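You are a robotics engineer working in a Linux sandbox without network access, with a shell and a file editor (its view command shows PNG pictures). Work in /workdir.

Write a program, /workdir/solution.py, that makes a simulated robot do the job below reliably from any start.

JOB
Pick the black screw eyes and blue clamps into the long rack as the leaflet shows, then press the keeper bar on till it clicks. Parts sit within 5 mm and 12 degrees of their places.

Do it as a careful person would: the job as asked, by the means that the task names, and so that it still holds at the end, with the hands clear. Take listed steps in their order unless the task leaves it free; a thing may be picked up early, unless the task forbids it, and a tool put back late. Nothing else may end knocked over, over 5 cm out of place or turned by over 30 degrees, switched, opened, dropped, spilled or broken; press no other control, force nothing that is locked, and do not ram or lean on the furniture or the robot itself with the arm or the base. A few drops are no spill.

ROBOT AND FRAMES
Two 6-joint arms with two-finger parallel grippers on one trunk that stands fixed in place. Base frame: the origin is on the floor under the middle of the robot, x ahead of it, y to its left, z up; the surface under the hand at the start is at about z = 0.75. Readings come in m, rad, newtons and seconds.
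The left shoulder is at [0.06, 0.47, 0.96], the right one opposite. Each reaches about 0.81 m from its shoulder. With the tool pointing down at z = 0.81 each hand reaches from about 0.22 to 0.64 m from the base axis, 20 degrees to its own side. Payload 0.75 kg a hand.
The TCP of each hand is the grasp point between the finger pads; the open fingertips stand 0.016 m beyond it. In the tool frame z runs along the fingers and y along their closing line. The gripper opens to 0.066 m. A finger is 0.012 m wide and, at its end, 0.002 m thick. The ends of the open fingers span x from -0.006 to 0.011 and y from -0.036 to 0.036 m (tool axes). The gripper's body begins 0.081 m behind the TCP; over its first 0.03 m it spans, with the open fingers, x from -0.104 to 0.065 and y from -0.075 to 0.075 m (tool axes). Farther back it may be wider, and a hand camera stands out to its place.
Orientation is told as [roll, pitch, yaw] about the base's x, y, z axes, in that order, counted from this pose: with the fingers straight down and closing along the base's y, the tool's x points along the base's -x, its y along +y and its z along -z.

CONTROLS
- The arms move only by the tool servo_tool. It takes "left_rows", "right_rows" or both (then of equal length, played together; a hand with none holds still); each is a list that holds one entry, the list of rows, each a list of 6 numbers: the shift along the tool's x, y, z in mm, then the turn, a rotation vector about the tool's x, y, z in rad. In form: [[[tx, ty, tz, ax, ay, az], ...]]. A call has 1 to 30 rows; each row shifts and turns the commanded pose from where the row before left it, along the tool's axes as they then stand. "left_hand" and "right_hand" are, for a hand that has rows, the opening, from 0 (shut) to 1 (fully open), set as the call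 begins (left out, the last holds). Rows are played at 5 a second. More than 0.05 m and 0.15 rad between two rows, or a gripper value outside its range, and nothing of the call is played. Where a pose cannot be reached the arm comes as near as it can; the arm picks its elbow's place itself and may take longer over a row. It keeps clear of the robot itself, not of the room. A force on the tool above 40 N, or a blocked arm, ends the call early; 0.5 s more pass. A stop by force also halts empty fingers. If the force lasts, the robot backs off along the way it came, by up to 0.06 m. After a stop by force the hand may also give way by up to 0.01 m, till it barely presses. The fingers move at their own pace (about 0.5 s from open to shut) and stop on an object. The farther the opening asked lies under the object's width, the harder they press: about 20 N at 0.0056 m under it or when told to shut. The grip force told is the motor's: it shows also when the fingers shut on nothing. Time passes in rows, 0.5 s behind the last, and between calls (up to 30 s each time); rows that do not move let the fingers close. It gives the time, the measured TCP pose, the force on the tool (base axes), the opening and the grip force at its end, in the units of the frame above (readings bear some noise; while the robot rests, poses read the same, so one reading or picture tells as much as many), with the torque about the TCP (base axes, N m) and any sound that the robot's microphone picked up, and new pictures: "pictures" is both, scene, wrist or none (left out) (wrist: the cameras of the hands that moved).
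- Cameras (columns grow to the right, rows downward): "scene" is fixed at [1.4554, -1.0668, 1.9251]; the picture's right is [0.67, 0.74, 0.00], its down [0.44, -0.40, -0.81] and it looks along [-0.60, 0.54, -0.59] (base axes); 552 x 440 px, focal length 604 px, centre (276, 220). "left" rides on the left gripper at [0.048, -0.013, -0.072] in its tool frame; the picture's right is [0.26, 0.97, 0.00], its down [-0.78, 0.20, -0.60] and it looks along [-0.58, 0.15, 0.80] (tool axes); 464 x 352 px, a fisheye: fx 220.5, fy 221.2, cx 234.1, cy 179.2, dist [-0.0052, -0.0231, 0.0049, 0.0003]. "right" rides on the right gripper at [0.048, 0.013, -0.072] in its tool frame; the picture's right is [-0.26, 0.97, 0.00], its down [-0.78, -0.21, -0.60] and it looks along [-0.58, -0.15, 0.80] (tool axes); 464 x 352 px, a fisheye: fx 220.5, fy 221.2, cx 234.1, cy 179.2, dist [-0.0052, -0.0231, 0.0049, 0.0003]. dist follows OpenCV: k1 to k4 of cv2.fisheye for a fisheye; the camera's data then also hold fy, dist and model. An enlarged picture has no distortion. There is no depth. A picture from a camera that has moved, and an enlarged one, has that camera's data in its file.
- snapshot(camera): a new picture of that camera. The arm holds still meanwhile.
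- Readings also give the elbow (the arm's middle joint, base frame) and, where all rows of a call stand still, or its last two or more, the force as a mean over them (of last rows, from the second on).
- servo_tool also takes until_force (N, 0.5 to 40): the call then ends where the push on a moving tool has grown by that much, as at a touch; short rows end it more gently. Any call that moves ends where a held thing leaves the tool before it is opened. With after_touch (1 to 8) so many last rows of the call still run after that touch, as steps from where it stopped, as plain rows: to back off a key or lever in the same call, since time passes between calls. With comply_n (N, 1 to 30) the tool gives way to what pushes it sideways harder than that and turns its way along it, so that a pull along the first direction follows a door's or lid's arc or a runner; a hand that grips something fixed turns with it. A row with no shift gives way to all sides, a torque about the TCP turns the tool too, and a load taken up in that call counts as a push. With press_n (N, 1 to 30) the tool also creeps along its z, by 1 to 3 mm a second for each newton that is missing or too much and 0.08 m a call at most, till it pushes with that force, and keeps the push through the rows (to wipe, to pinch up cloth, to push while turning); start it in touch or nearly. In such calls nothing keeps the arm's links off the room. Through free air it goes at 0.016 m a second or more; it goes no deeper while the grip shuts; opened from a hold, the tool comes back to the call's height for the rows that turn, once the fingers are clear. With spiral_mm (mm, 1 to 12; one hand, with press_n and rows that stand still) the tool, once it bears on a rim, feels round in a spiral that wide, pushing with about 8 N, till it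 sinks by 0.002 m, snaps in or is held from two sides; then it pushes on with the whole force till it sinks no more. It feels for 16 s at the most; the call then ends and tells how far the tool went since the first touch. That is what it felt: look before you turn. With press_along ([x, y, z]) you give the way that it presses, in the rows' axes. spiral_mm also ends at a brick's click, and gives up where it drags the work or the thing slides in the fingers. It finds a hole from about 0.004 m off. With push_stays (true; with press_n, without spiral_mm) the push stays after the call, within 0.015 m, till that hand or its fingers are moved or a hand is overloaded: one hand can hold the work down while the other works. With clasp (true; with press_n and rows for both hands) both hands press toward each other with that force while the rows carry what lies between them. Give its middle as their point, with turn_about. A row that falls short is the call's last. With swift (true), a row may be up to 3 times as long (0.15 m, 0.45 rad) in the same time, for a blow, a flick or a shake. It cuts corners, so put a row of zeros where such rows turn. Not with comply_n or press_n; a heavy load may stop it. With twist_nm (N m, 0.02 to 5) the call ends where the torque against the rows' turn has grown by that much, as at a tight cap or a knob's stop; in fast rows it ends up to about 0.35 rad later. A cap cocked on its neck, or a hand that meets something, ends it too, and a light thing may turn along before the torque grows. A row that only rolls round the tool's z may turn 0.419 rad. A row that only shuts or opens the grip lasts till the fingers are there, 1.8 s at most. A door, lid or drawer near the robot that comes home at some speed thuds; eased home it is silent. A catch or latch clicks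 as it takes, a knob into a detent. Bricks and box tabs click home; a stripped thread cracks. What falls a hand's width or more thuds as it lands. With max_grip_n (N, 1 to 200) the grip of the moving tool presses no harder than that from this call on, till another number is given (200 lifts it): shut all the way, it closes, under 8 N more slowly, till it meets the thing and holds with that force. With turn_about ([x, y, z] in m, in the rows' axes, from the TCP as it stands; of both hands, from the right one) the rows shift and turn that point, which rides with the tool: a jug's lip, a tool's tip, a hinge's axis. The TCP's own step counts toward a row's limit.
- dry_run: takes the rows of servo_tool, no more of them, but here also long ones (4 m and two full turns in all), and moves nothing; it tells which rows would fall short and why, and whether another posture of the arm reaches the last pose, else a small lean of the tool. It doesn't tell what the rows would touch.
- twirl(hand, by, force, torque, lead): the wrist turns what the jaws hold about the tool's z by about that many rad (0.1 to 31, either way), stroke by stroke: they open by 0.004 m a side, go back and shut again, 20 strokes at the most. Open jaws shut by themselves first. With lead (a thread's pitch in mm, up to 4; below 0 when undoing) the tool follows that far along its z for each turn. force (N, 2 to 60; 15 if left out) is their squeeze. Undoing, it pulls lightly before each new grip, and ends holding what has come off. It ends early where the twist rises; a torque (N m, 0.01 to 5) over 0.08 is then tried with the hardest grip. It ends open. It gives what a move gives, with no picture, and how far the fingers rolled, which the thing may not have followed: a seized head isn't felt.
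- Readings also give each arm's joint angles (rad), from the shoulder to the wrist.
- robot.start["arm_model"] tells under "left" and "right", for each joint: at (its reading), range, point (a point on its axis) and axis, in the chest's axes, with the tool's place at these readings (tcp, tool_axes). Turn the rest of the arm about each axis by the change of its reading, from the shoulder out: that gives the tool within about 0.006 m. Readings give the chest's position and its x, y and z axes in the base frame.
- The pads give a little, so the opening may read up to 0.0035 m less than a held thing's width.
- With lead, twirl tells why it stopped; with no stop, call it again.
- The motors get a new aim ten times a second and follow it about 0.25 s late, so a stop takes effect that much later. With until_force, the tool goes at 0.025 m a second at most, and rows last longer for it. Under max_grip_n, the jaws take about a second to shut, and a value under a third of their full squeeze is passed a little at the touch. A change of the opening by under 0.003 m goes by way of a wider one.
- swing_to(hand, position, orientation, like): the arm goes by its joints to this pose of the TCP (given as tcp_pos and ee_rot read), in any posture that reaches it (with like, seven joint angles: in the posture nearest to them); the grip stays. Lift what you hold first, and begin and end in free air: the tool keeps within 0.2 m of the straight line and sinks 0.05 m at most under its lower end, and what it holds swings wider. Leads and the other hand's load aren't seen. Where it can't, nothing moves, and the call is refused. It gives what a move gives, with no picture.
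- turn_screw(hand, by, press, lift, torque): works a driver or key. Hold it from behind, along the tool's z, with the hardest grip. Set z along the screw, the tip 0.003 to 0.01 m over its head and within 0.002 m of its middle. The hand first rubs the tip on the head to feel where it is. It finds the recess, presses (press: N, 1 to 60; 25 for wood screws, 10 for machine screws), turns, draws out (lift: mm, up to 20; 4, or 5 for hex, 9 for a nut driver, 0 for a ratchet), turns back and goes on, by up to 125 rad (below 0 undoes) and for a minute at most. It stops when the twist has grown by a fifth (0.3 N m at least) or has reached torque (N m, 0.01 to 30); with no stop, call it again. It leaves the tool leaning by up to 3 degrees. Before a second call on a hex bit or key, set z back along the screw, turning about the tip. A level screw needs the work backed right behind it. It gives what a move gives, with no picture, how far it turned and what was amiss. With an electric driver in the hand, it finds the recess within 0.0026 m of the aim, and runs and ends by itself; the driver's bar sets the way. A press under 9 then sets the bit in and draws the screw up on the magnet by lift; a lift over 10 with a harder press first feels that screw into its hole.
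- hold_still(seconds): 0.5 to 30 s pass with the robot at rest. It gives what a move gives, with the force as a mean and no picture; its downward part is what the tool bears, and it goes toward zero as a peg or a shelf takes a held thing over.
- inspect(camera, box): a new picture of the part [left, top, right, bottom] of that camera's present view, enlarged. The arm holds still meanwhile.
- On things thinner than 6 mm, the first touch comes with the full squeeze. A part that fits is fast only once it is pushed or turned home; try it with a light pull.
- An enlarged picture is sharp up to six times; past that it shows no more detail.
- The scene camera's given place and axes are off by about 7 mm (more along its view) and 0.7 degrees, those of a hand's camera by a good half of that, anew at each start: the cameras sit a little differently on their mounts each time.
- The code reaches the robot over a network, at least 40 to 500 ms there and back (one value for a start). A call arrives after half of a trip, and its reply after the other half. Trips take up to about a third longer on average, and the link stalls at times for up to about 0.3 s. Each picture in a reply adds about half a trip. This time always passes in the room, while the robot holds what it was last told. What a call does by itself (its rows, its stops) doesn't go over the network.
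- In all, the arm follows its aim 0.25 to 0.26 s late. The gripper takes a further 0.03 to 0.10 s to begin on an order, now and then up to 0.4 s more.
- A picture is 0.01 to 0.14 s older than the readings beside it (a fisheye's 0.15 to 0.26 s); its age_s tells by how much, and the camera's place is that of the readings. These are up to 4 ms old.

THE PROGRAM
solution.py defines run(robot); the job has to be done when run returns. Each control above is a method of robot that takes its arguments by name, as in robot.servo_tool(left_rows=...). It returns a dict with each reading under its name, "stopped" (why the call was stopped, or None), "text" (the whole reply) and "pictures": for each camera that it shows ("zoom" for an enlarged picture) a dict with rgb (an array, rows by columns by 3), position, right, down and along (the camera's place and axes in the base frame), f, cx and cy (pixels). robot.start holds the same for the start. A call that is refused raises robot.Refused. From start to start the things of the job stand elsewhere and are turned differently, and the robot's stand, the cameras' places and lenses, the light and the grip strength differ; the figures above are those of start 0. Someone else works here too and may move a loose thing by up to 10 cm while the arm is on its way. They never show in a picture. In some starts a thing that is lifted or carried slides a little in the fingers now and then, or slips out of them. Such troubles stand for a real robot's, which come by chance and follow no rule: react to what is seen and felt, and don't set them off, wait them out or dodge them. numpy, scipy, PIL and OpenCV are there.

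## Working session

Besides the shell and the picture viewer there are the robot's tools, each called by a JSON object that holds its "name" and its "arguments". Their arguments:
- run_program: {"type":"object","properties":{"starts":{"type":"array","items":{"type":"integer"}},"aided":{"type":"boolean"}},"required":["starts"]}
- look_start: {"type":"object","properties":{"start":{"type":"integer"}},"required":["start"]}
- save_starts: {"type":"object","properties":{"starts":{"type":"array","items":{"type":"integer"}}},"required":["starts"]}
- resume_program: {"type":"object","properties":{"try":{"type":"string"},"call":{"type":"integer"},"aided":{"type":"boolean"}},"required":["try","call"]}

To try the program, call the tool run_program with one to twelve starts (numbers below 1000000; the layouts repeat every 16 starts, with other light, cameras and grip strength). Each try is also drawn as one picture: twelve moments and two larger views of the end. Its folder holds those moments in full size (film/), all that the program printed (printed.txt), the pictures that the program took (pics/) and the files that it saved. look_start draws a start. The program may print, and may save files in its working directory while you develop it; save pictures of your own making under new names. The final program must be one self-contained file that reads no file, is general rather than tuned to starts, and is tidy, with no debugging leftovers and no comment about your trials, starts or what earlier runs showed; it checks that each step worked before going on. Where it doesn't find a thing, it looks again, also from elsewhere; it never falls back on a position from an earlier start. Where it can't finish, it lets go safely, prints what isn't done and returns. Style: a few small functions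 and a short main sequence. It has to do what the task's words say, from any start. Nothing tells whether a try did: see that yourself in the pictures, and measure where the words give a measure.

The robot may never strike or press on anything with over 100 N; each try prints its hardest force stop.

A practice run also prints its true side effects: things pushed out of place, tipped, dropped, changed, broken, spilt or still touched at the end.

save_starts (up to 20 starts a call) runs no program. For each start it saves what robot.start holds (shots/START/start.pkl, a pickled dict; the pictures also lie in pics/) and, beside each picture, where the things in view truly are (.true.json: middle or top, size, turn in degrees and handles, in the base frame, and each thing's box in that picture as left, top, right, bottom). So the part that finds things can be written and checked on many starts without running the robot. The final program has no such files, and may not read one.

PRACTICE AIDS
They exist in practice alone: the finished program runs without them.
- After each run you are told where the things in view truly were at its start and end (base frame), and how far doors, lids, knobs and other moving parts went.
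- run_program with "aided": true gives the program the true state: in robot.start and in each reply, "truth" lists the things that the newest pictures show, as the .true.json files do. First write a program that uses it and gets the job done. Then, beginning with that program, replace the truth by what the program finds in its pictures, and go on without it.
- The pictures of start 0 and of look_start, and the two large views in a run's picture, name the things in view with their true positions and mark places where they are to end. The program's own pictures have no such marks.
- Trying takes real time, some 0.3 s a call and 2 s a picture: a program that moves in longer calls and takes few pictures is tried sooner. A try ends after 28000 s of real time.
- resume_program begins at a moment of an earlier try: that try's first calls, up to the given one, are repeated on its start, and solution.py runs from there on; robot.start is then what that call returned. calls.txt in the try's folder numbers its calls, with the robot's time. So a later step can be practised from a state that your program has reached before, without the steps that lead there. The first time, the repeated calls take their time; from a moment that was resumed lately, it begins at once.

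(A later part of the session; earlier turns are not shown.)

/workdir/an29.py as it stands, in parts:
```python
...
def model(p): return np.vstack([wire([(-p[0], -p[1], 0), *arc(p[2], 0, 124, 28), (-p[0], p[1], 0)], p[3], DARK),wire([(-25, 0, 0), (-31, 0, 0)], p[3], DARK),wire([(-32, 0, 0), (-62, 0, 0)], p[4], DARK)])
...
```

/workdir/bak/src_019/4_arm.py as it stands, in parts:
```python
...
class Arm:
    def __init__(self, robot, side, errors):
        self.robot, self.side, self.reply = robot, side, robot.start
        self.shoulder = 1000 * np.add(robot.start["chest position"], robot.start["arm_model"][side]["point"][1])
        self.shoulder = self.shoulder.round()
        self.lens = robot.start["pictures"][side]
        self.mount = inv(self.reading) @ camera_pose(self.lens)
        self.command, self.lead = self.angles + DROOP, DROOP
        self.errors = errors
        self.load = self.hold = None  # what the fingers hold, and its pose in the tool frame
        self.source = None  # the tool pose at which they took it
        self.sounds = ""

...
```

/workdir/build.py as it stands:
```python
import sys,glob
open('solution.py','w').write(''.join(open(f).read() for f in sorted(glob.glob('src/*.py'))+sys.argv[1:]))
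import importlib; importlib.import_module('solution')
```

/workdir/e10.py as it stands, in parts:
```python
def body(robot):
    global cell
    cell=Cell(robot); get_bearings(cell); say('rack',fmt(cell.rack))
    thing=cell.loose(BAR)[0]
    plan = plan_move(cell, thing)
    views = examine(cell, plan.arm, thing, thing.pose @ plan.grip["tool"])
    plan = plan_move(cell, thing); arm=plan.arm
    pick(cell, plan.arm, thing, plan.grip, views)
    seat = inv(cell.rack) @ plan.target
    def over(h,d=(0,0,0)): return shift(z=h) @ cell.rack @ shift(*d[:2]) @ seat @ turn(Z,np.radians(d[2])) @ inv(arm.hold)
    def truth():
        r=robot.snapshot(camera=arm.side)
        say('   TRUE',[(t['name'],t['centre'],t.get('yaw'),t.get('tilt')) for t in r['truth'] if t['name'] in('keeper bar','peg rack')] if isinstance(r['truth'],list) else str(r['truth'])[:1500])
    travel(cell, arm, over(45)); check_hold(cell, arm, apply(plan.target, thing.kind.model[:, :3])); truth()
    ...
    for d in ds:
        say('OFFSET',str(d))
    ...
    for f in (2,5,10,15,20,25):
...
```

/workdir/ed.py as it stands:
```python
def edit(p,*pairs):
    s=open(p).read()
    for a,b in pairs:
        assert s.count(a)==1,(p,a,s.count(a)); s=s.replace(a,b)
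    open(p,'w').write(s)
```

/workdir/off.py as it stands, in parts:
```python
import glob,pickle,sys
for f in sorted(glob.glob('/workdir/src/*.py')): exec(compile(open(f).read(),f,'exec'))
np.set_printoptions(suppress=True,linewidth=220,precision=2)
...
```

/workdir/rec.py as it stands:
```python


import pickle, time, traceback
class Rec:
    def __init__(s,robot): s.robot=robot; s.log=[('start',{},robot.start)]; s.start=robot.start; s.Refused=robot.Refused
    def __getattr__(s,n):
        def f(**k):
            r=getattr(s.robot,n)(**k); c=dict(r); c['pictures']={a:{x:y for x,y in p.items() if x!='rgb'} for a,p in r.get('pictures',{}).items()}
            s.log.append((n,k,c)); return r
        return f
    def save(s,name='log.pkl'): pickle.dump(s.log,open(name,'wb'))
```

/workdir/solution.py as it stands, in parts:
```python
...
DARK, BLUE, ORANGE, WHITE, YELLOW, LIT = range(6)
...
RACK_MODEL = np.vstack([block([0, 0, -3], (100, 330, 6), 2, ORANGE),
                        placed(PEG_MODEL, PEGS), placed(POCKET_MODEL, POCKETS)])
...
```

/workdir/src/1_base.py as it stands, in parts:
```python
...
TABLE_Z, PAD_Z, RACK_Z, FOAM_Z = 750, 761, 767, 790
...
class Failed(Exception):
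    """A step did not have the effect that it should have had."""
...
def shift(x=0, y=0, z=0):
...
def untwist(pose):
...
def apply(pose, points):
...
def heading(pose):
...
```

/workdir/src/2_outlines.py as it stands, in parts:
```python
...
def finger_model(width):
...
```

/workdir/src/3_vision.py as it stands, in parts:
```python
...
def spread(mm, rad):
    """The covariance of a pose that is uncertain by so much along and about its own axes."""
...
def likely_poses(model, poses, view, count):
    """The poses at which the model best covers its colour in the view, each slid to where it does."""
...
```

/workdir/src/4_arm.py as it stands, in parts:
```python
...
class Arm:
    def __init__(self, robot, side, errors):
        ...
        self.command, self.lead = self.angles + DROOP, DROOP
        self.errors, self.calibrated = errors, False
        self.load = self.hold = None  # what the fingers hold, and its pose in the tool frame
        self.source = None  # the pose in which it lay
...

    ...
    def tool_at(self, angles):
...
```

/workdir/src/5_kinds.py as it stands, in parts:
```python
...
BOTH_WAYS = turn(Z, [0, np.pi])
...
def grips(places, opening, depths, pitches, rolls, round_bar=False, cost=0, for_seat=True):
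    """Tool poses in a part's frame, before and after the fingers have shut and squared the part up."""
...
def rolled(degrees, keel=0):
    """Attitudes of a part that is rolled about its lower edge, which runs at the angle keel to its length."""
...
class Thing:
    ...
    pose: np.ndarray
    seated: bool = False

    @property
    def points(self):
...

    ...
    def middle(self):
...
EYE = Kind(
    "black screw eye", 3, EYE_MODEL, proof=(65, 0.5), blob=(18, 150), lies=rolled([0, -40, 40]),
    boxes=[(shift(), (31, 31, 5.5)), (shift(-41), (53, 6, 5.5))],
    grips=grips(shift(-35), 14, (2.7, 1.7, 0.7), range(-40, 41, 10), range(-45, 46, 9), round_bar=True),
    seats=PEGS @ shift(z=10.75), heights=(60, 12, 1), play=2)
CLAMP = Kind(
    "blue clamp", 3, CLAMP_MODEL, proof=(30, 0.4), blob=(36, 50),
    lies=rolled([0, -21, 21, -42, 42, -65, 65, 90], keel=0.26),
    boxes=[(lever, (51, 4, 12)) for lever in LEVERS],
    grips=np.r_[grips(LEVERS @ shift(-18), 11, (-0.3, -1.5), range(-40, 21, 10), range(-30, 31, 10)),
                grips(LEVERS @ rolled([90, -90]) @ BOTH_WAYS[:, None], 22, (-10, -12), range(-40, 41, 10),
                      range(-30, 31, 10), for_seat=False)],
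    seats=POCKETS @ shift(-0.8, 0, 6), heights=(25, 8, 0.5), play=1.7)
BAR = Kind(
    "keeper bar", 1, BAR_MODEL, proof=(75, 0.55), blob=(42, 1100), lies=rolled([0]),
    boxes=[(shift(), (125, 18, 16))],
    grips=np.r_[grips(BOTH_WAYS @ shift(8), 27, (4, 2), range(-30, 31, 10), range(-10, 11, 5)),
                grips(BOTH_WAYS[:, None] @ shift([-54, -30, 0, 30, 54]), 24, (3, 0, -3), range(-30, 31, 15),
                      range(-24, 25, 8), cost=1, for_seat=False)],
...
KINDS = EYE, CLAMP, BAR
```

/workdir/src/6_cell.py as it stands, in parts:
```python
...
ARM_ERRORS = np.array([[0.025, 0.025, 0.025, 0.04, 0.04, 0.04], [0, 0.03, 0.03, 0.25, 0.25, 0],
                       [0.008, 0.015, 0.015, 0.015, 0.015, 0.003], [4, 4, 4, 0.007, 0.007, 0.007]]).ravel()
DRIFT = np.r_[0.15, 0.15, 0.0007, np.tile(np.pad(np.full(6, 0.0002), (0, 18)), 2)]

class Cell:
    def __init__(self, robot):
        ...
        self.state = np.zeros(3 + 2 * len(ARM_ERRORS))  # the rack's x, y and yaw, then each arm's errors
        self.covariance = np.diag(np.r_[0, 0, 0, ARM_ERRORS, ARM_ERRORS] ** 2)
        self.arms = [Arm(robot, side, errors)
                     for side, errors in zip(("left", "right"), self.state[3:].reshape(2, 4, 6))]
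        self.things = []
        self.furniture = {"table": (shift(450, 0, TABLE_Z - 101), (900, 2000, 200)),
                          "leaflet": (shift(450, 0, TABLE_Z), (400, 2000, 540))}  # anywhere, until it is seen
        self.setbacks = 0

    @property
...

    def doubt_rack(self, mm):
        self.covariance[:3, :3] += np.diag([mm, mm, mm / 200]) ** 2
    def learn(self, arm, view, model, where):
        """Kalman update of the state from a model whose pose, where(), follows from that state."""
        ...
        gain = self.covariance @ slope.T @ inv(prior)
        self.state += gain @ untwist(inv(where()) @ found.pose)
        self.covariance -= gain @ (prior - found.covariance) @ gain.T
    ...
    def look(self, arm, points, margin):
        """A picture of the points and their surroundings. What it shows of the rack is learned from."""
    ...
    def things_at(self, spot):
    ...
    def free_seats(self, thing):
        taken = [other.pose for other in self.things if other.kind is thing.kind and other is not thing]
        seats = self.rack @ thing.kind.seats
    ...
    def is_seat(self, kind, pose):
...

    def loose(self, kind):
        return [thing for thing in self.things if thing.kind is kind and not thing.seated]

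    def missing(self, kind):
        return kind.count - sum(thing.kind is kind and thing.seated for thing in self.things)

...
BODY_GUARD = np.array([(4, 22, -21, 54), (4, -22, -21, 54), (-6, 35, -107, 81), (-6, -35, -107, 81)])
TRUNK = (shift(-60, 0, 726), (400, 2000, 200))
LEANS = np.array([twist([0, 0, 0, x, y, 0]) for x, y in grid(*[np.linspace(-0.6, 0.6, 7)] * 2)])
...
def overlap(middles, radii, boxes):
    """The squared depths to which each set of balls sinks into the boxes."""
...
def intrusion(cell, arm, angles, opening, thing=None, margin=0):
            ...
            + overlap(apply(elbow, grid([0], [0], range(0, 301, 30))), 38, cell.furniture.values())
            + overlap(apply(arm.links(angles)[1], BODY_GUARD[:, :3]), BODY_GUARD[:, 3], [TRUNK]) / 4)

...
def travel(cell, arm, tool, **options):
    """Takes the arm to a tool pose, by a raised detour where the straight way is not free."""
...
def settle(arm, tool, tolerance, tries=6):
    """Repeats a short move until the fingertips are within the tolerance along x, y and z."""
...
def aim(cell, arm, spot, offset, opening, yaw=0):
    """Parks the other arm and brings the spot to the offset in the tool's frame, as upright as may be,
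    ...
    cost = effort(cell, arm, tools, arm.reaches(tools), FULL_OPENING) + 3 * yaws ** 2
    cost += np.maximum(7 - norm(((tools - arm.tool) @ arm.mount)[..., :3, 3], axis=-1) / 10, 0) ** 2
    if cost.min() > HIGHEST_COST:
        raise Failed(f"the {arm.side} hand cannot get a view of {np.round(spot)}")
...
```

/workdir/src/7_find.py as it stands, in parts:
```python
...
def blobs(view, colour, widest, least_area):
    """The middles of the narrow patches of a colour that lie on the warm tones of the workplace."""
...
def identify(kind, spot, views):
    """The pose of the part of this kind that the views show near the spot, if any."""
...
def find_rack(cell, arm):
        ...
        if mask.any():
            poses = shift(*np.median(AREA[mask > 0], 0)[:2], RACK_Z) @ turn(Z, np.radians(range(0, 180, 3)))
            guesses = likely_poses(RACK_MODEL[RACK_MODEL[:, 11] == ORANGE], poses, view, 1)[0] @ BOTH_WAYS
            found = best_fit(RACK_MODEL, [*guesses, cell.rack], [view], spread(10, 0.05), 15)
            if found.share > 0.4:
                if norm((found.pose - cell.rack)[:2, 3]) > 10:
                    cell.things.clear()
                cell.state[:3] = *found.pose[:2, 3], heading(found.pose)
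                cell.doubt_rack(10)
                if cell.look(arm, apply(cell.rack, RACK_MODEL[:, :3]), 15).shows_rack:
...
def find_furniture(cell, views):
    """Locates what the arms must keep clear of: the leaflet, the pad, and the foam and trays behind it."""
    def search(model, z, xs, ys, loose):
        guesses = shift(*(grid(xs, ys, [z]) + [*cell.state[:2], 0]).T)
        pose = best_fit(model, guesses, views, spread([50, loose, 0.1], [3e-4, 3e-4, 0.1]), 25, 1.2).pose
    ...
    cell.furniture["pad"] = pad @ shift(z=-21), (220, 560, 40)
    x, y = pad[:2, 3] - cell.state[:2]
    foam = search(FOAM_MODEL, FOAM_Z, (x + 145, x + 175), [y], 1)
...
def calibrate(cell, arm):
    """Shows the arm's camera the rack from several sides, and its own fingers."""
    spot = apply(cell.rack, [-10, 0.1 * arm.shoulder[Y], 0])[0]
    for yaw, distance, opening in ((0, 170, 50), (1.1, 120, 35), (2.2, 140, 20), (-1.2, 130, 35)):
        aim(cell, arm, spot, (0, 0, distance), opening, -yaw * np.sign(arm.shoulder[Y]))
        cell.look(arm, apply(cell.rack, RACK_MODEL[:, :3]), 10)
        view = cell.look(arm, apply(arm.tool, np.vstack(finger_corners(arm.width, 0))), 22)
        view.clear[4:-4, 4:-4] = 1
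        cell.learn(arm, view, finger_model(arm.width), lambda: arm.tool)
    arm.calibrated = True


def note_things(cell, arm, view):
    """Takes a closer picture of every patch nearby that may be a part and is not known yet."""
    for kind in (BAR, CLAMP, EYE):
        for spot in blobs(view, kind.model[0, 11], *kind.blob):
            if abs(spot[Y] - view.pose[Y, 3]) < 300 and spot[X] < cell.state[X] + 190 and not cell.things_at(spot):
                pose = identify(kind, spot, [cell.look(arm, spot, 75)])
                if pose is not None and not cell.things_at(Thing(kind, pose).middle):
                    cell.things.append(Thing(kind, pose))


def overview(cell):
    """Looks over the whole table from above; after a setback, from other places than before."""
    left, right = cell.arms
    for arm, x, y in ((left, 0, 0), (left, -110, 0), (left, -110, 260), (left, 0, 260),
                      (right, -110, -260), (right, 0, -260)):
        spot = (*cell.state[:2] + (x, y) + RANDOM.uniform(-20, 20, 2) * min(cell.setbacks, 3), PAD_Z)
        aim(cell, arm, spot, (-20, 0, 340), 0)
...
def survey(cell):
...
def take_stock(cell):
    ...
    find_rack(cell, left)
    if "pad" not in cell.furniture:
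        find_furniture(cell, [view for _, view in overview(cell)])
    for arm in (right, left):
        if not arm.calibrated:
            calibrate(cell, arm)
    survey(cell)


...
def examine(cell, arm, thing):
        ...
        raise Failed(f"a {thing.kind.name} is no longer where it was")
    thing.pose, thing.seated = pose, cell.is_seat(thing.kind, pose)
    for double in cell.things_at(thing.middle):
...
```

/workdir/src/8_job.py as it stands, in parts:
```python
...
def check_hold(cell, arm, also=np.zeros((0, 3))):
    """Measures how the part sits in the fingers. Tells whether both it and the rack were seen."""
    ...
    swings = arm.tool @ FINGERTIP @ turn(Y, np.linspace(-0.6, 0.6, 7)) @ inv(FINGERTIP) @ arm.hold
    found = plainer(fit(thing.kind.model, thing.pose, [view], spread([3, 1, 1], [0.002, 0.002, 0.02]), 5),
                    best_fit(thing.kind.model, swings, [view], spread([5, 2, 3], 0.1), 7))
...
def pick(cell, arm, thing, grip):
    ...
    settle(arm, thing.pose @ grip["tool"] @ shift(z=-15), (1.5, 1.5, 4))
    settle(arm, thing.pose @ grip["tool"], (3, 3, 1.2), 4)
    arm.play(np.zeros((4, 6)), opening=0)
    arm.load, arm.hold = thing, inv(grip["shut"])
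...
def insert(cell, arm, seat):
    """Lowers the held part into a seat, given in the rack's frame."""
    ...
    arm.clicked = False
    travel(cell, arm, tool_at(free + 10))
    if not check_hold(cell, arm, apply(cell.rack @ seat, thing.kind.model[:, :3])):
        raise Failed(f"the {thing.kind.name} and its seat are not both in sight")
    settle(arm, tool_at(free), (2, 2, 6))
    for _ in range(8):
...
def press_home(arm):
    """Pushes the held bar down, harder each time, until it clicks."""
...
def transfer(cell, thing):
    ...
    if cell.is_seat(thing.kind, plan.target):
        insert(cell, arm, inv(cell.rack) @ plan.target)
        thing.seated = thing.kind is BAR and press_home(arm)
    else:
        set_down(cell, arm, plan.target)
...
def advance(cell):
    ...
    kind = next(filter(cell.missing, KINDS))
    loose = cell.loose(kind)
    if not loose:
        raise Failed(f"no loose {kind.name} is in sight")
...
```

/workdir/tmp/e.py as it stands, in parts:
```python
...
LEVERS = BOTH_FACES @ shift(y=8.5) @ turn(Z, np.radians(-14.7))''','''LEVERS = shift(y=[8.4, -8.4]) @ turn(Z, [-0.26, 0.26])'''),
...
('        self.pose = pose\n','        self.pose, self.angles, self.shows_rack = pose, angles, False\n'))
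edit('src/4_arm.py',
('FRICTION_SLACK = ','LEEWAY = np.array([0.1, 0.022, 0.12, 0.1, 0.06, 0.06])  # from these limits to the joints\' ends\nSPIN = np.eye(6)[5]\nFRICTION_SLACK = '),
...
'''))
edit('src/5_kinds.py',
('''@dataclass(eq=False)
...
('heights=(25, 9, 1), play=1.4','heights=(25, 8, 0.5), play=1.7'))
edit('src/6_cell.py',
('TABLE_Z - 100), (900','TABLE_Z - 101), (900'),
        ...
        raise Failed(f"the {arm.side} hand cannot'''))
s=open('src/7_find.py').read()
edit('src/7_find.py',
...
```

```bash
cd /workdir && for s in 17 19 20 23 24 26 27 28; do awk '/calibrate/{c=1} /survey/{c=0} c&&/learn . [0-9]+ False/{print FILENAME, $0}' runs/020_start$s/out.txt | cut -c1-100| head -4; done; cat > e13.py <<'EOF'
from ed import edit
edit('src/4_arm.py',
("        self.errors, self.calibrated = errors, False\n","        self.errors = errors\n"))
edit('src/5_kinds.py',
("""    seated: bool = False

""","""    seat: np.ndarray = None  # its pose in the rack's frame, once it is in place

    @property
    def seated(self):
        return self.seat is not None

"""),
("""grips(LEVERS @ shift(-18), 11, (-0.3, -1.5), range(-40, 21, 10), range(-30, 31, 10)),
                grips(LEVERS @ rolled([90, -90]) @ BOTH_WAYS[:, None], 22, (-10, -12), range(-40, 41, 10),
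                      range(-30, 31, 10), for_seat=False)],""",
"""grips(LEVERS @ shift(-18, 0, 3), 11, (2.7, 1.5), range(-40, 21, 10), range(-30, 31, 10)),
                grips(LEVERS @ rolled([90, -90]) @ shift(z=14) @ BOTH_WAYS[:, None], 25, (4, 2), range(-40, 41, 10),
                      range(-30, 31, 10), for_seat=False)],"""),
("""shift([-54, -30, 0, 30, 54]), 24, (3, 0, -3), range(-30, 31, 15),""",
 """shift([-54, -30, 0, 30, 54], 0, 4), 24, (7, 4, 1), range(-30, 31, 15),"""))
edit('src/6_cell.py',
("""        self.covariance = np.diag(np.r_[0, 0, 0, ARM_ERRORS, ARM_ERRORS] ** 2)
""","""        self.covariance, self.calibrated = np.diag(FIRST_DOUBT ** 2), False
"""),
("DRIFT = np.r_","FIRST_DOUBT = np.r_[0, 0, 0, ARM_ERRORS, ARM_ERRORS]\nDRIFT = np.r_"),
("""        self.furniture = {"table": (shift(450, 0, TABLE_Z - 101), (900, 2000, 200)),
""","""        self.furniture = {"trunk": (shift(-20, 0, 726), (400, 2000, 200)),
                          "table": (shift(450, 0, TABLE_Z - 101), (900, 2000, 200)),
"""),
("""    def doubt_rack(self, mm):""","""    def change(self, step):
        \"\"\"Adds to the state. Parts that are in the rack go with it.\"\"\"
        self.state[:len(step)] += step
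        for thing in self.things:
            if thing.seated:
                thing.pose = self.rack @ thing.seat

    def doubt_rack(self, mm):"""),
("self.state += gain @ untwist(inv(where()) @ found.pose)","self.change(gain @ untwist(inv(where()) @ found.pose))"),
("""        taken = [other.pose for other in self.things if other.kind is thing.kind and other is not thing]""",
 """        taken = [other.pose for other in self.known(thing.kind) if other is not thing]"""),
("""    def loose(self, kind):
        return [thing for thing in self.things if thing.kind is kind and not thing.seated]

    def missing(self, kind):
        return kind.count - sum(thing.kind is kind and thing.seated for thing in self.things)""",
"""    def known(self, kind):
        return [thing for thing in self.things if thing.kind is kind]

    def missing(self, kind):
        return kind.count - sum(thing.seated for thing in self.known(kind))"""),
("TRUNK = (shift(-60, 0, 726), (400, 2000, 200))","GUARDED = (shift(-60, 0, 726), (400, 2000, 200))  # the robot stops short of this part of itself"),
("BODY_GUARD[:, 3], [TRUNK])","BODY_GUARD[:, 3], [GUARDED])"),
("""    and so that the camera sees it from another side than it does now.\"\"\"""",
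 """    and so that the camera sees it past the trunk and from another side than it does now.\"\"\""""),
("""    cost += np.maximum(7 - norm(((tools - arm.tool) @ arm.mount)[..., :3, 3], axis=-1) / 10, 0) ** 2
""","""    cameras = (tools @ arm.mount)[..., :3, 3]
    cost += overlap(np.linspace(spot, cameras, 9, axis=-2)[..., 3:, :], 14, [cell.furniture["trunk"]]) / 8
    cost += np.maximum(7 - norm(cameras - (arm.tool @ arm.mount)[:3, 3], axis=-1) / 10, 0) ** 2
"""))
edit('src/7_find.py',
("""np.radians(range(0, 180, 3)))
            guesses = likely_poses(RACK_MODEL[RACK_MODEL[:, 11] == ORANGE], poses, view, 1)[0] @ BOTH_WAYS
""","""np.radians(range(-90, 90, 3)))
            guesses = likely_poses(RACK_MODEL[RACK_MODEL[:, 11] == ORANGE], poses, view, 3)
"""),
("""                if norm((found.pose - cell.rack)[:2, 3]) > 10:
                    cell.things.clear()
                cell.state[:3] = *found.pose[:2, 3], heading(found.pose)
""","""                if norm((found.pose - cell.rack)[:2, 3]) > 10 or cell.setbacks > 2:
                    cell.covariance, cell.calibrated = np.diag(FIRST_DOUBT ** 2), False
                cell.change([*found.pose[:2, 3], heading(found.pose)] - cell.state[:3])
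"""),
("""    for yaw, distance, opening in ((0, 170, 50), (1.1, 120, 35), (2.2, 140, 20), (-1.2, 130, 35)):
        aim(cell, arm, spot, (0, 0, distance), opening, -yaw * np.sign(arm.shoulder[Y]))
        cell.look(arm, apply(cell.rack, RACK_MODEL[:, :3]), 10)
""","""    for yaw, distance, opening in ((0, 170, 50), (1.1, 120, 35), (2.2, 140, 20), (-1.2, 130, 35)):
        aim(cell, arm, spot, (0, 0, distance), opening, -yaw * np.sign(arm.shoulder[Y]))
        if not cell.look(arm, apply(cell.rack, RACK_MODEL[:, :3]), 10).shows_rack:
            raise Failed("the rack is not where it was")
"""),
("""        cell.learn(arm, view, finger_model(arm.width), lambda: arm.tool)
    arm.calibrated = True


def note_things(cell, arm, view):
    \"\"\"Takes a closer picture of every patch nearby that may be a part and is not known yet.\"\"\"
    for kind in (BAR, CLAMP, EYE):
        for spot in blobs(view, kind.model[0, 11], *kind.blob):
            if abs(spot[Y] - view.pose[Y, 3]) < 300 and spot[X] < cell.state[X] + 190 and not cell.things_at(spot):
                pose = identify(kind, spot, [cell.look(arm, spot, 75)])
                if pose is not None and not cell.things_at(Thing(kind, pose).middle):
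                    cell.things.append(Thing(kind, pose))
""","""        cell.learn(arm, view, finger_model(arm.width), lambda: arm.tool)


def note(cell, arm, kind, spot):
    \"\"\"Takes a closer picture of a spot at which a part may lie that is not known yet.\"\"\"
    if not cell.things_at(spot):
        pose = identify(kind, spot, [cell.look(arm, spot, 75)])
        if pose is not None and not cell.things_at(Thing(kind, pose).middle):
            cell.things.append(Thing(kind, pose))
"""),
("""        note_things(cell, arm, view)
        views.append(view)
    find_furniture(cell, views)
""","""        for kind in (BAR, CLAMP, EYE):
            for spot in blobs(view, kind.model[0, 11], *kind.blob):
                if abs(spot[Y] - view.pose[Y, 3]) < 300 and spot[X] < cell.furniture["pad"][0][X, 3] + 160:
                    note(cell, arm, kind, spot)
        views.append(view)
    find_furniture(cell, views)


def search_seats(cell, arm, kind):
    spots = [Thing(kind, seat).middle for seat in cell.rack @ kind.seats]
    aim(cell, arm, np.mean(spots, 0), (0, 0, 200), 0)
    for spot in spots:
        note(cell, arm, kind, spot)
"""),
("""    for arm in (right, left):
        if not arm.calibrated:
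            calibrate(cell, arm)
    survey(cell)
""","""    if not cell.calibrated:
        calibrate(cell, right)
        calibrate(cell, left)
        cell.calibrated = True
    survey(cell)
    for kind in KINDS:
        if len(cell.known(kind)) < kind.count:
            search_seats(cell, left, kind)
"""),
("thing.pose, thing.seated = pose, cell.is_seat(thing.kind, pose)",
 "thing.pose, thing.seat = pose, inv(cell.rack) @ pose if cell.is_seat(thing.kind, pose) else None"))
edit('src/8_job.py',
("spread([3, 1, 1], [0.002, 0.002, 0.02])","spread([3, 0.8, 1], [0.002, 0.002, 0.02])"),
("""    settle(arm, thing.pose @ grip["tool"], (3, 3, 1.2), 4)
""","""    settle(arm, thing.pose @ grip["tool"], (3, 3, 1.2), 2)
    if (arm.tool - thing.pose @ grip["tool"])[Z, 3] > 5:
        raise Failed(f"the fingers do not get past a {thing.kind.name}")
"""),
("""    travel(cell, arm, tool_at(free + 10))
    if not check_hold(cell, arm, apply(cell.rack @ seat, thing.kind.model[:, :3])):
        raise Failed(f"the {thing.kind.name} and its seat are not both in sight")
""","""    for height in (free + 40, free + 10):
        travel(cell, arm, tool_at(height))
        if not check_hold(cell, arm, apply(cell.rack @ seat, thing.kind.model[:, :3])):
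            raise Failed(f"the {thing.kind.name} and its seat are not both in sight")
"""),
("""        insert(cell, arm, inv(cell.rack) @ plan.target)
        thing.seated = thing.kind is BAR and press_home(arm)
""","""        seat = inv(cell.rack) @ plan.target
        insert(cell, arm, seat)
        if thing.kind is BAR and press_home(arm):
            thing.seat = seat
"""),
("    loose = cell.loose(kind)\n","    loose = [thing for thing in cell.known(kind) if not thing.seated]\n"))
EOF
python e13.py; grep -h "find_furniture" runs/020_start*/out.txt | awk '{print $1,$7,$8,$9,$12,$13,$14}' | awk 'substr($1,2)+0<80'; cat mock.py | head -70
```

```text
runs/020_start23/out.txt [24]  learn R 2 False n39 s0.07 [0. 0. 0.]
runs/020_start23/out.txt [25]  learn R 2 False n31 s0.08 [0. 0. 0.]
runs/020_start23/out.txt [27]  learn R 3 False n45 s0.10 [0. 0. 0.]
runs/020_start23/out.txt [28]  learn R 3 False n27 s0.09 [0. 0. 0.]
[19] 0.0> pad<430.8 10.3 0.0> foam<784.0 -169.6
[70] 0.0> pad<433.1 15.8 0.0> foam<786.6 -163.2
[19] 0.0> pad<345.5 133.0 0.0> foam<689.9 -48.1
[77] 0.0> pad<341.8 127.8 0.0> foam<688.4 -51.1
[17] 0.0> pad<392.6 77.1 0.0> foam<738.8 -103.0
[67] 0.0> pad<391.7 74.3 0.0> foam<736.8 -106.8
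[19] 0.0> pad<377.3 -18.7 0.0> foam<722.1 -202.7
[71] 0.0> pad<385.9 -21.0 0.0> foam<732.6 -200.6
[21] 0.0> pad<392.2 180.7 0.0> foam<738.5 1.6
[71] 0.0> pad<386.8 181.0 0.0> foam<734.4 2.9
[19] 0.0> pad<341.5 78.4 0.0> foam<695.6 -92.3
[77] 0.0> pad<337.9 81.0 0.0> foam<688.6 -94.5
[19] 0.0> pad<384.4 72.1 0.0> foam<727.7 -111.1
[66] 0.0> pad<388.4 83.2 0.0> foam<736.9 -94.8
[19] 0.0> pad<490.6 133.9 0.0> foam<838.3 -44.2
[65] 0.0> pad<493.8 128.9 0.0> foam<840.2 -50.2
"""Crude kinematic stand-in for the robot, to smoke-test program logic offline: python mock.py LAYOUT [slip|move|rack]"""
exec(open('rep.py').read())
from lay import layout
class Mock:
    class Refused(Exception): pass
    def __init__(s,k,trouble):
        s.start=pickle.load(open(f'shots/{k}/start.pkl','rb')); s.trouble=trouble; s.n=0; s.carried=0
        s.arm={a:Arm(s,a,np.zeros((4,6))) for a in('left','right')}
        s.cmd={a:x.links(x.command)[1] for a,x in s.arm.items()}; s.T={a:x.reading for a,x in s.arm.items()}; s.w=dict(left=66,right=66); s.held={}
        L=layout(k); P=lambda t:shift(*np.multiply(t['centre'],1000))@turn(Z,np.radians(t.get('yaw',0))); g=lambda n:[t for t in L if t['name']==n]
        lev=lambda T,z:shift(z=z-T[2,3])@T
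        s.rack=lev(P(g('peg rack')[0])@turn(Z,np.pi/2),767); s.pad=lev(P(g('test pad')[0])@turn(Z,np.pi/2),761)
        s.leaf=lev(P(g('rack leaflet')[0])@turn(Z,np.pi/2) if g('rack leaflet') else s.pad@shift(y=-550),752); s.foam=shift(s.pad[0,3]+145,s.pad[1,3],790)
        s.things=[Thing(EYE,P(t)@turn(Z,np.pi)@shift(25.4)) for t in g('black screw eye')]+[Thing(BAR,P(g('keeper bar')[0]))]
        s.things+=[Thing(CLAMP,P(t)@shift(y=-7.8) if t.get('tilt',0)<80 else P(t)@shift(z=8.3)@turn(X,np.pi/2)@turn(Z,-0.2566)) for t in g('blue spring clamp')]
    def reply(s,**more):
        r=dict(stopped=None,text='',**more)
        for a,T in s.T.items():
            r[a+'_tcp_pos']=T[:3,3]/1000; r[a+'_ee_rot']=Rotation.from_matrix((T@DOWN)[:3,:3]).as_euler('xyz'); r[a+'_gripper_width']=s.w[a]/1000
        return r
    def fall(s,t):
        m=t.middle; yaw=np.arctan2(t.pose[1,0],t.pose[0,0]); q=apply(inv(s.rack),t.pose[:3,3])[0]
        z=767 if (abs(q[:2])<(50,165)).all() else 761 if (abs(apply(inv(s.pad),m)[0,:2])<(110,280)).all() else 750
        peg=norm(PEGS[:,:2,3]-q[:2],axis=1).min()<6
        t.pose=shift(*t.pose[:2,3],z+{EYE:2.75+8*peg,CLAMP:6,BAR:8+40*peg}[t.kind])@turn(Z,yaw)
    def servo_tool(s,**k):
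        a='left' if 'left_rows' in k else 'right'; A=s.arm[a]; more={}; text=''; stopped=None; s.n+=1
        if a+'_hand' in k:
            w=66*k[a+'_hand']
            if w>s.w[a] and a in s.held: s.fall(s.held.pop(a)[0])
            if w==0 and s.w[a]>5:
                tip=(s.T[a]@FINGERTIP@shift(z=-4))[:3,3]
                for t in s.things:
                    if overlap(tip[None],3.5,[(t.pose@p,z) for p,z in t.kind.boxes])>0: s.held[a]=t,inv(s.T[a])@t.pose
            s.w[a]={EYE:5,CLAMP:2.3,BAR:17.5}[s.held[a][0].kind] if a in s.held else w
        assert 1<=len(k[a+'_rows'][0])<=30
        for row in k[a+'_rows'][0]:
            assert norm(row[:3])<=50 and norm(row[3:])<=.15
            c=s.cmd[a]@twist(row); q=A.inverse(c)
            if norm((A.links(q)[1]-c)[:3,3])>3 or q[4]>2.2 or abs(q[5])>3.054 or abs(q-A.inverse(s.cmd[a])).max()>1: text='out of reach'; say('OUT OF REACH',str(q)); break
            s.cmd[a]=c
        s.T[a]=A.links(A.inverse(s.cmd[a])+[0,.014,.003,0,.004,0])[1]
        q=A.inverse(s.T[a]); old=getattr(A,'q',q); A.q=np.clip(old,q-FRICTION_SLACK,q+FRICTION_SLACK); s.T[a]=A.links(A.q)[1]
        if a in s.held:
            t,h=s.held[a]; t.pose=s.T[a]@h; s.carried+=1
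            if 'press_n' in k: more['heard']='snap'
            if s.trouble=='slip' and s.carried in(3,30): s.fall(s.held.pop(a)[0]); s.w[a]=0; stopped='left the tool'; t.pose=shift(-110,10,-6)@t.pose; s.fall(t)
            if s.trouble=='rack' and s.carried==12:
                D=shift(-30,40)
                for u in s.things:
                    if (abs(apply(inv(s.rack),u.middle)[0,:2])<(50,165)).all() and u is not t: u.pose=D@u.pose
                s.rack=D@s.rack
        if s.trouble=='move' and abs(s.w[a]-14)<.1: t=min(s.things,key=lambda t:norm(t.middle-s.T[a][:3,3])); t.pose=shift(-20,-70)@t.pose; s.fall(t); s.trouble=''
        return s.reply(**more)|dict(text=text,stopped=stopped)
    def inspect(s,camera,box):
        A=s.arm[camera]; C=s.T[camera]@A.mount; u=(grid(box[::2],box[1::2])-[A.lens['cx'],A.lens['cy']])/A.lens['f']; assert box[2]>box[0] and box[3]>box[1],box
        u=unit(u)*np.tan(np.minimum(norm(u,axis=1,keepdims=True),1.134)); f=464/np.ptp(u,axis=0).max(); c=232-f*(u.max(0)+u.min(0))/2
        im=np.zeros((928,928,3),np.uint8); im[:]=(225,155,70); Ci=inv(C)
        def px(p): l=apply(Ci,p); return ((l[:,:2]/np.maximum(l[:,2:],5)*f+c)*2-.5).clip(-2e4,2e4),l[:,2]
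        def hull(p,col):
            p=np.array(p); z=apply(Ci,p)[:,2]; q=list(p[z>=10])+[a+(b-a)*(10-za)/(zb-za) for a,za in zip(p,z) for b,zb in zip(p,z) if za<10<zb]
            if len(q)>2: cv2.fillConvexPoly(im,cv2.convexHull((px(np.array(q))[0]*4).round().astype(np.int32)),col,8,2)
        def rods(m,T,col,r=0):
            p=apply(T,np.vstack([m[:,:3]+k*m[:,3:6] for k in(-.8,0,.8)])); u,z=px(p)
            for v,d,R in zip(u,z,np.tile(m[:,9]+r,3)):
                if d>10: cv2.circle(im,(int(v[0]*4),int(v[1]*4)),int(8*f*R/d),col,-1,8,2)
        B=lambda T,size:apply(T,grid(*[(-.5,.5)]*3)*size)
        hull(B(s.pad,(220,560,0)),(200,165,65)); hull(B(s.foam@shift(200,-180),(400,550,0)),(180,140,50)); hull(B(s.leaf,(193,420,0)),(210,210,205)); hull(B(s.leaf@PANEL,(297,420,0)),(210,210,205))
        hull(B(s.rack@shift(z=-3),(99,329,5)),(215,98,38))
        for p in POCKETS:
```

```bash
cd /workdir && cat > e14.py <<'EOF'
from ed import edit
edit('src/6_cell.py',
("        self.setbacks = 0\n","        self.middle = None  # where the rack stood at first\n        self.setbacks = 0\n"))
edit('src/7_find.py',
("[*cell.state[:2], 0]).T)","[*cell.middle, 0]).T)"),
("x, y = pad[:2, 3] - cell.state[:2]","x, y = pad[:2, 3] - cell.middle"),
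("spot = (*cell.state[:2] + (x, y)","spot = (*cell.middle + (x, y)"),
("""cell.furniture["pad"][0][X, 3] + 160""","cell.middle[X] + 190"),
("""    if "pad" not in cell.furniture:
""","""    if "pad" not in cell.furniture:
        cell.middle = cell.state[:2].copy()
"""))
EOF
python e14.py; python build.py rec.py dev.py; export OMP_NUM_THREADS=1; (python mock.py 3 & python mock.py 8 rack; wait; python mock.py 10 & python mock.py 0 move; wait;  python mock.py 15 & python mock.py 7; wait) 2>&1 | cut -c1-200; grep -h "plan_with" tmp/mock3.txt | cut -c1-150 | head -40
```

```text
Setback: the black screw eye and its seat are not both in sight.
Setback: the keeper bar is not in the fingers.
The rack is filled and the keeper bar is on.
8 calls 470 cpu 62
Setback: a keeper bar is no longer where it was.
Setback: a keeper bar is no longer where it was.
The rack is filled and the keeper bar is on.
3 calls 561 cpu 80
Setback: a keeper bar is no longer where it was.
The rack is filled and the keeper bar is on.
10 calls 420 cpu 63
Setback: a black screw eye has moved.
Setback: there is no safe grip on a black screw eye.
Setback: there is no safe grip on a black screw eye.
Setback: there is no safe grip on a black screw eye.
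Setback: there is no safe grip on a black screw eye.
Setback: there is no safe grip on a black screw eye.
Setback: there is no safe grip on a black screw eye.
Setback: there is no safe grip on a black screw eye.
Not done: 1 x black screw eye, 3 x blue clamp, 1 x keeper bar.
0 calls 423 cpu 64
Setback: a keeper bar is no longer where it was.
The rack is filled and the keeper bar is on.
15 calls 410 cpu 54
Setback: there is no safe grip on a keeper bar.
Setback: there is no safe grip on a keeper bar.
Setback: there is no safe grip on a keeper bar.
Setback: there is no safe grip on a keeper bar.
Setback: there is no safe grip on a keeper bar.
Setback: there is no safe grip on a keeper bar.
Not done: 1 x keeper bar.
7 calls 666 cpu 107
[74]  plan_with plan 0.7 L grip<-35.0 -0.4 -2.7|0.0 0.0 -9.0> to<413.1 170.6 777.8|-0.1 0.0 0.0> 
[74]  plan_with plan 4.8 R grip<-35.0 -0.4 -2.7|0.0 0.0 -9.0> to<256.6 -37.6 763.9|120.0 0.0 0.0> 
[82]  plan_with plan 0.2 L grip<-35.0 -0.4 -2.7|0.0 0.0 -9.0> to<413.1 170.6 777.8|-0.1 0.0 0.0> 
[104]  plan_with plan 0.0 L grip<-35.0 0.0 -2.7|0.0 0.0 -0.0> to<413.2 217.7 777.8|-0.1 0.0 0.0> 
[104]  plan_with plan inf 
[112]  plan_with plan 0.0 L grip<-35.0 0.0 -2.7|0.0 0.0 -0.0> to<413.8 217.8 777.8|-0.1 0.0 0.0> 
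[131]  plan_with plan 0.0 L grip<-35.0 0.0 -2.7|0.0 0.0 -0.0> to<413.4 264.7 777.8|-0.1 0.0 0.0> 
[131]  plan_with plan inf 
[139]  plan_with plan 0.0 L grip<-35.0 0.0 -2.7|0.0 0.0 -0.0> to<413.4 264.7 777.8|-0.1 0.0 0.0> 
[159]  plan_with plan 23.0 L grip<-2.8 2.3 -1.1|-174.5 -3.4 70.3> to<262.0 128.7 771.8|-161.2 9.9 41.0> 
[159]  plan_with plan 28.6 R grip<-17.4 12.9 2.8|1.2 -25.7 -33.7> to<263.9 -82.4 767.1|-90.0 0.0 0.0> 
[167]  plan_with plan 11.2 L grip<-2.8 2.3 -1.1|-174.5 -3.4 70.3> to<262.0 38.7 771.8|-161.2 9.9 41.0> 
[183]  plan_with plan 0.0 L grip<-17.4 -13.0 0.3|14.9 0.0 -0.0> to<370.2 107.7 773.0|-0.1 0.0 0.0> 
[183]  plan_with plan 0.0 R grip<-17.4 13.0 0.3|-14.9 0.0 -0.0> to<370.0 -0.3 773.0|-0.1 0.0 0.0> 
[191]  plan_with plan 0.0 L grip<-17.4 -13.0 0.3|14.9 0.0 -0.0> to<370.0 107.8 773.0|-0.1 0.0 0.0> 
[220]  plan_with plan 0.0 L grip<-17.4 -13.0 0.3|14.9 0.0 -0.0> to<369.7 54.0 773.0|-0.2 0.0 0.0> 
[220]  plan_with plan 6.1 R grip<-17.6 12.1 0.5|-14.9 0.0 -20.0> to<369.5 -0.0 773.0|-0.2 0.0 0.0> 
[228]  plan_with plan 0.0 L grip<-17.4 -13.0 0.3|14.9 0.0 -0.0> to<369.7 54.0 773.0|-0.2 0.0 0.0> 
[259]  plan_with plan 2.4 L grip<-17.5 12.7 1.2|-13.1 -9.8 -10.2> to<369.5 0.2 773.0|-0.1 0.0 0.0> 
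[259]  plan_with plan 0.0 R grip<-17.4 13.0 0.3|-14.9 0.0 -0.0> to<369.5 0.2 773.0|-0.1 0.0 0.0> 
[267]  plan_with plan 0.0 R grip<-17.4 13.0 0.3|-14.9 0.0 -0.0> to<369.5 0.2 773.0|-0.1 0.0 0.0> 
[409]  plan_with plan 8.9 L grip<-30.0 -1.9 -2.7|180.0 0.0 16.0> to<264.0 -50.1 769.0|90.0 0.0 0.0> 
[409]  plan_with plan 7.6 R grip<-54.0 0.0 -1.7|0.0 -15.0 -0.0> to<264.0 -50.1 769.0|-90.0 0.0 0.0> 
[417]  plan_with plan 7.4 R grip<54.0 -0.0 -1.7|180.0 -15.0 -0.0> to<264.0 -50.1 769.0|90.0 0.0 0.0> 
[427]  plan_with plan 4.7 R grip<54.0 -0.0 -1.7|180.0 -15.0 -0.0> to<264.0 -50.1 769.0|90.0 0.0 0.0> 
[537]  plan_with plan 0.1 L grip<8.0 0.0 -4.0|0.0 0.0 -0.0> to<413.3 218.4 815.0|90.0 0.0 0.0> 
[537]  plan_with plan 4.7 R grip<8.0 -0.3 -4.0|0.0 0.0 -5.0> to<263.6 -49.7 769.0|90.0 0.0 0.0> 
[545]  plan_with plan 0.0 L grip<8.0 0.0 -4.0|0.0 0.0 -0.0> to<413.3 218.4 815.0|90.0 0.0 0.0> 
```

```bash
cd /workdir && sed -i "s#glob.glob('/workdir/src/\*.py')#glob.glob(os.environ.get('SRC','/workdir/src')+'/*.py')#; s/import glob,pickle,sys/import glob,pickle,sys,os/" off.py && cat rep.py && sed -n 71,90p mock.py; export OMP_NUM_THREADS=1; (for s in 17 20 26; do SRC=bak/src_020 python an19.py 020_start$s 2000; done & for s in 27 28; do SRC=bak/src_020 python an19.py 020_start$s 2000; done; wait) 2>&1 | tail; ls -la tmp/views_020*; grep -v "settle\|learn\|NO" tmp/mock0.txt | sed -n '/has moved/,$p' | grep -B8 -m1 "no safe" | cut -c1-150
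```

```text
exec(open("/workdir/off.py").read())
class Replay:
    replay=True
    class Refused(Exception): pass
    def __init__(s,run): s.all=load(run); s.start=s.all[0][2]; s.log=[s.all[0]]
    def __getattr__(s,n):
        def f(**k):
            if len(s.log)>=min(len(s.all),STOP[0]): raise EOFError
            c=s.all[len(s.log)]
            if c[0]!=n:
                if n=='inspect':
                    while s.all[len(s.log)][0]!='inspect':
                        c=s.all[len(s.log)]; s.log.append(c)
                        for a in cell.arms:
                            if a.side+'_rows' in c[1]: a.reply=c[2]
                    c=s.all[len(s.log)]
                else: return next(x[2] for x in s.log[::-1] if x[0]=='servo_tool')
            s.log.append(c); return c[2]
        return f
STOP=[10**9]
exec(open('/workdir/rec.py').read()); exec(open('/workdir/dev.py').read())
            for T,l in((shift(y=13.9)@turn(Z,-.263),48),(shift(y=-13.9)@turn(Z,.263),48),(shift(-29.5)@turn(Z,np.pi/2),36)): hull(B(s.rack@p@T@shift(z=3.2),(l,3.1,0)),(255,120,48))
        for p in PEGS: hull(apply(s.rack@p,arc(16.6,7,count=25)),(255,120,48))
        for t in s.things:
            if t.kind is not BAR: rods(t.kind.model,t.pose,(45,45,45) if t.kind is EYE else (40,55,120))
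        rods(RACK_MODEL[RACK_MODEL[:,11]==WHITE],s.rack,(215,205,195))
        for t in s.things:
            if t.kind is BAR: hull(t.hulls[0],(60,60,62))
        for fg in np.concatenate([finger_corners(s.w[camera],b) for b in(0,70)],1): hull(apply(s.T[camera],fg),(35,35,35))
        return dict(pictures=dict(zoom=dict(rgb=cv2.resize(im,(464,464),interpolation=cv2.INTER_AREA),f=f,cx=c[0],cy=c[1])))
if __name__=='__main__':
    k=int(sys.argv[1]); m=Mock(k,(sys.argv+[''])[2]); Rec.save=lambda s:0; t=time.time(); dev(m,_run,f'tmp/mock{k}.txt')
    print(k,'calls',len(_robot[0].log),'cpu %.0f'%(time.time()-t))
The rack is filled and the keeper bar is on.
The rack is filled and the keeper bar is on.
The rack is filled and the keeper bar is on.
The rack is filled and the keeper bar is on.
The rack is filled and the keeper bar is on.
-rw-r--r-- 1 agent agent  31448491 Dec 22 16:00 tmp/views_020_start17.pkl
-rw-r--r-- 1 agent agent  83213029 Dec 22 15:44 tmp/views_020_start19.pkl
-rw-r--r-- 1 agent agent  25963331 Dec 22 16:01 tmp/views_020_start20.pkl
-rw-r--r-- 1 agent agent 106613490 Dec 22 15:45 tmp/views_020_start23.pkl
-rw-r--r-- 1 agent agent  35739676 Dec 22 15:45 tmp/views_020_start24.pkl
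-rw-r--r-- 1 agent agent  32435120 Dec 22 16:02 tmp/views_020_start26.pkl
-rw-r--r-- 1 agent agent  25009634 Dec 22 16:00 tmp/views_020_start27.pkl
-rw-r--r-- 1 agent agent  34310721 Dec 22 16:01 tmp/views_020_start28.pkl
[121]  let_go L
[128]   identify eye [388.6 172.9 778.8] ok <403.2 172.6 777.8|-1.0 0.0 0.0> plain n229/229 s0.92/0.92 
[128]  examine L seated=True <26.1 41.2 10.8|-0.0 0.0 0.0> 
[128] transfer eye<189.6 251.1 756.5|-171.2 -0.0 0.0>
[132]   identify eye [204.1 253.4 756.5] ok <189.4 252.1 752.7|-171.0 -0.0 0.0> plain n224/224 s0.89/0.89 
[132]  examine L seated=False <-189.1 116.9 -14.3|-170.0 -0.0 0.0> 
[132]  plan_with plan 105.6 L grip<-35.0 -0.2 1.0|-3.3 -19.7 9.6> to<403.9 219.3 777.8|-1.0 0.0 0.0> 
[132]  plan_with plan inf 
[132]  transfer FAILED there is no safe grip on a black screw eye
```

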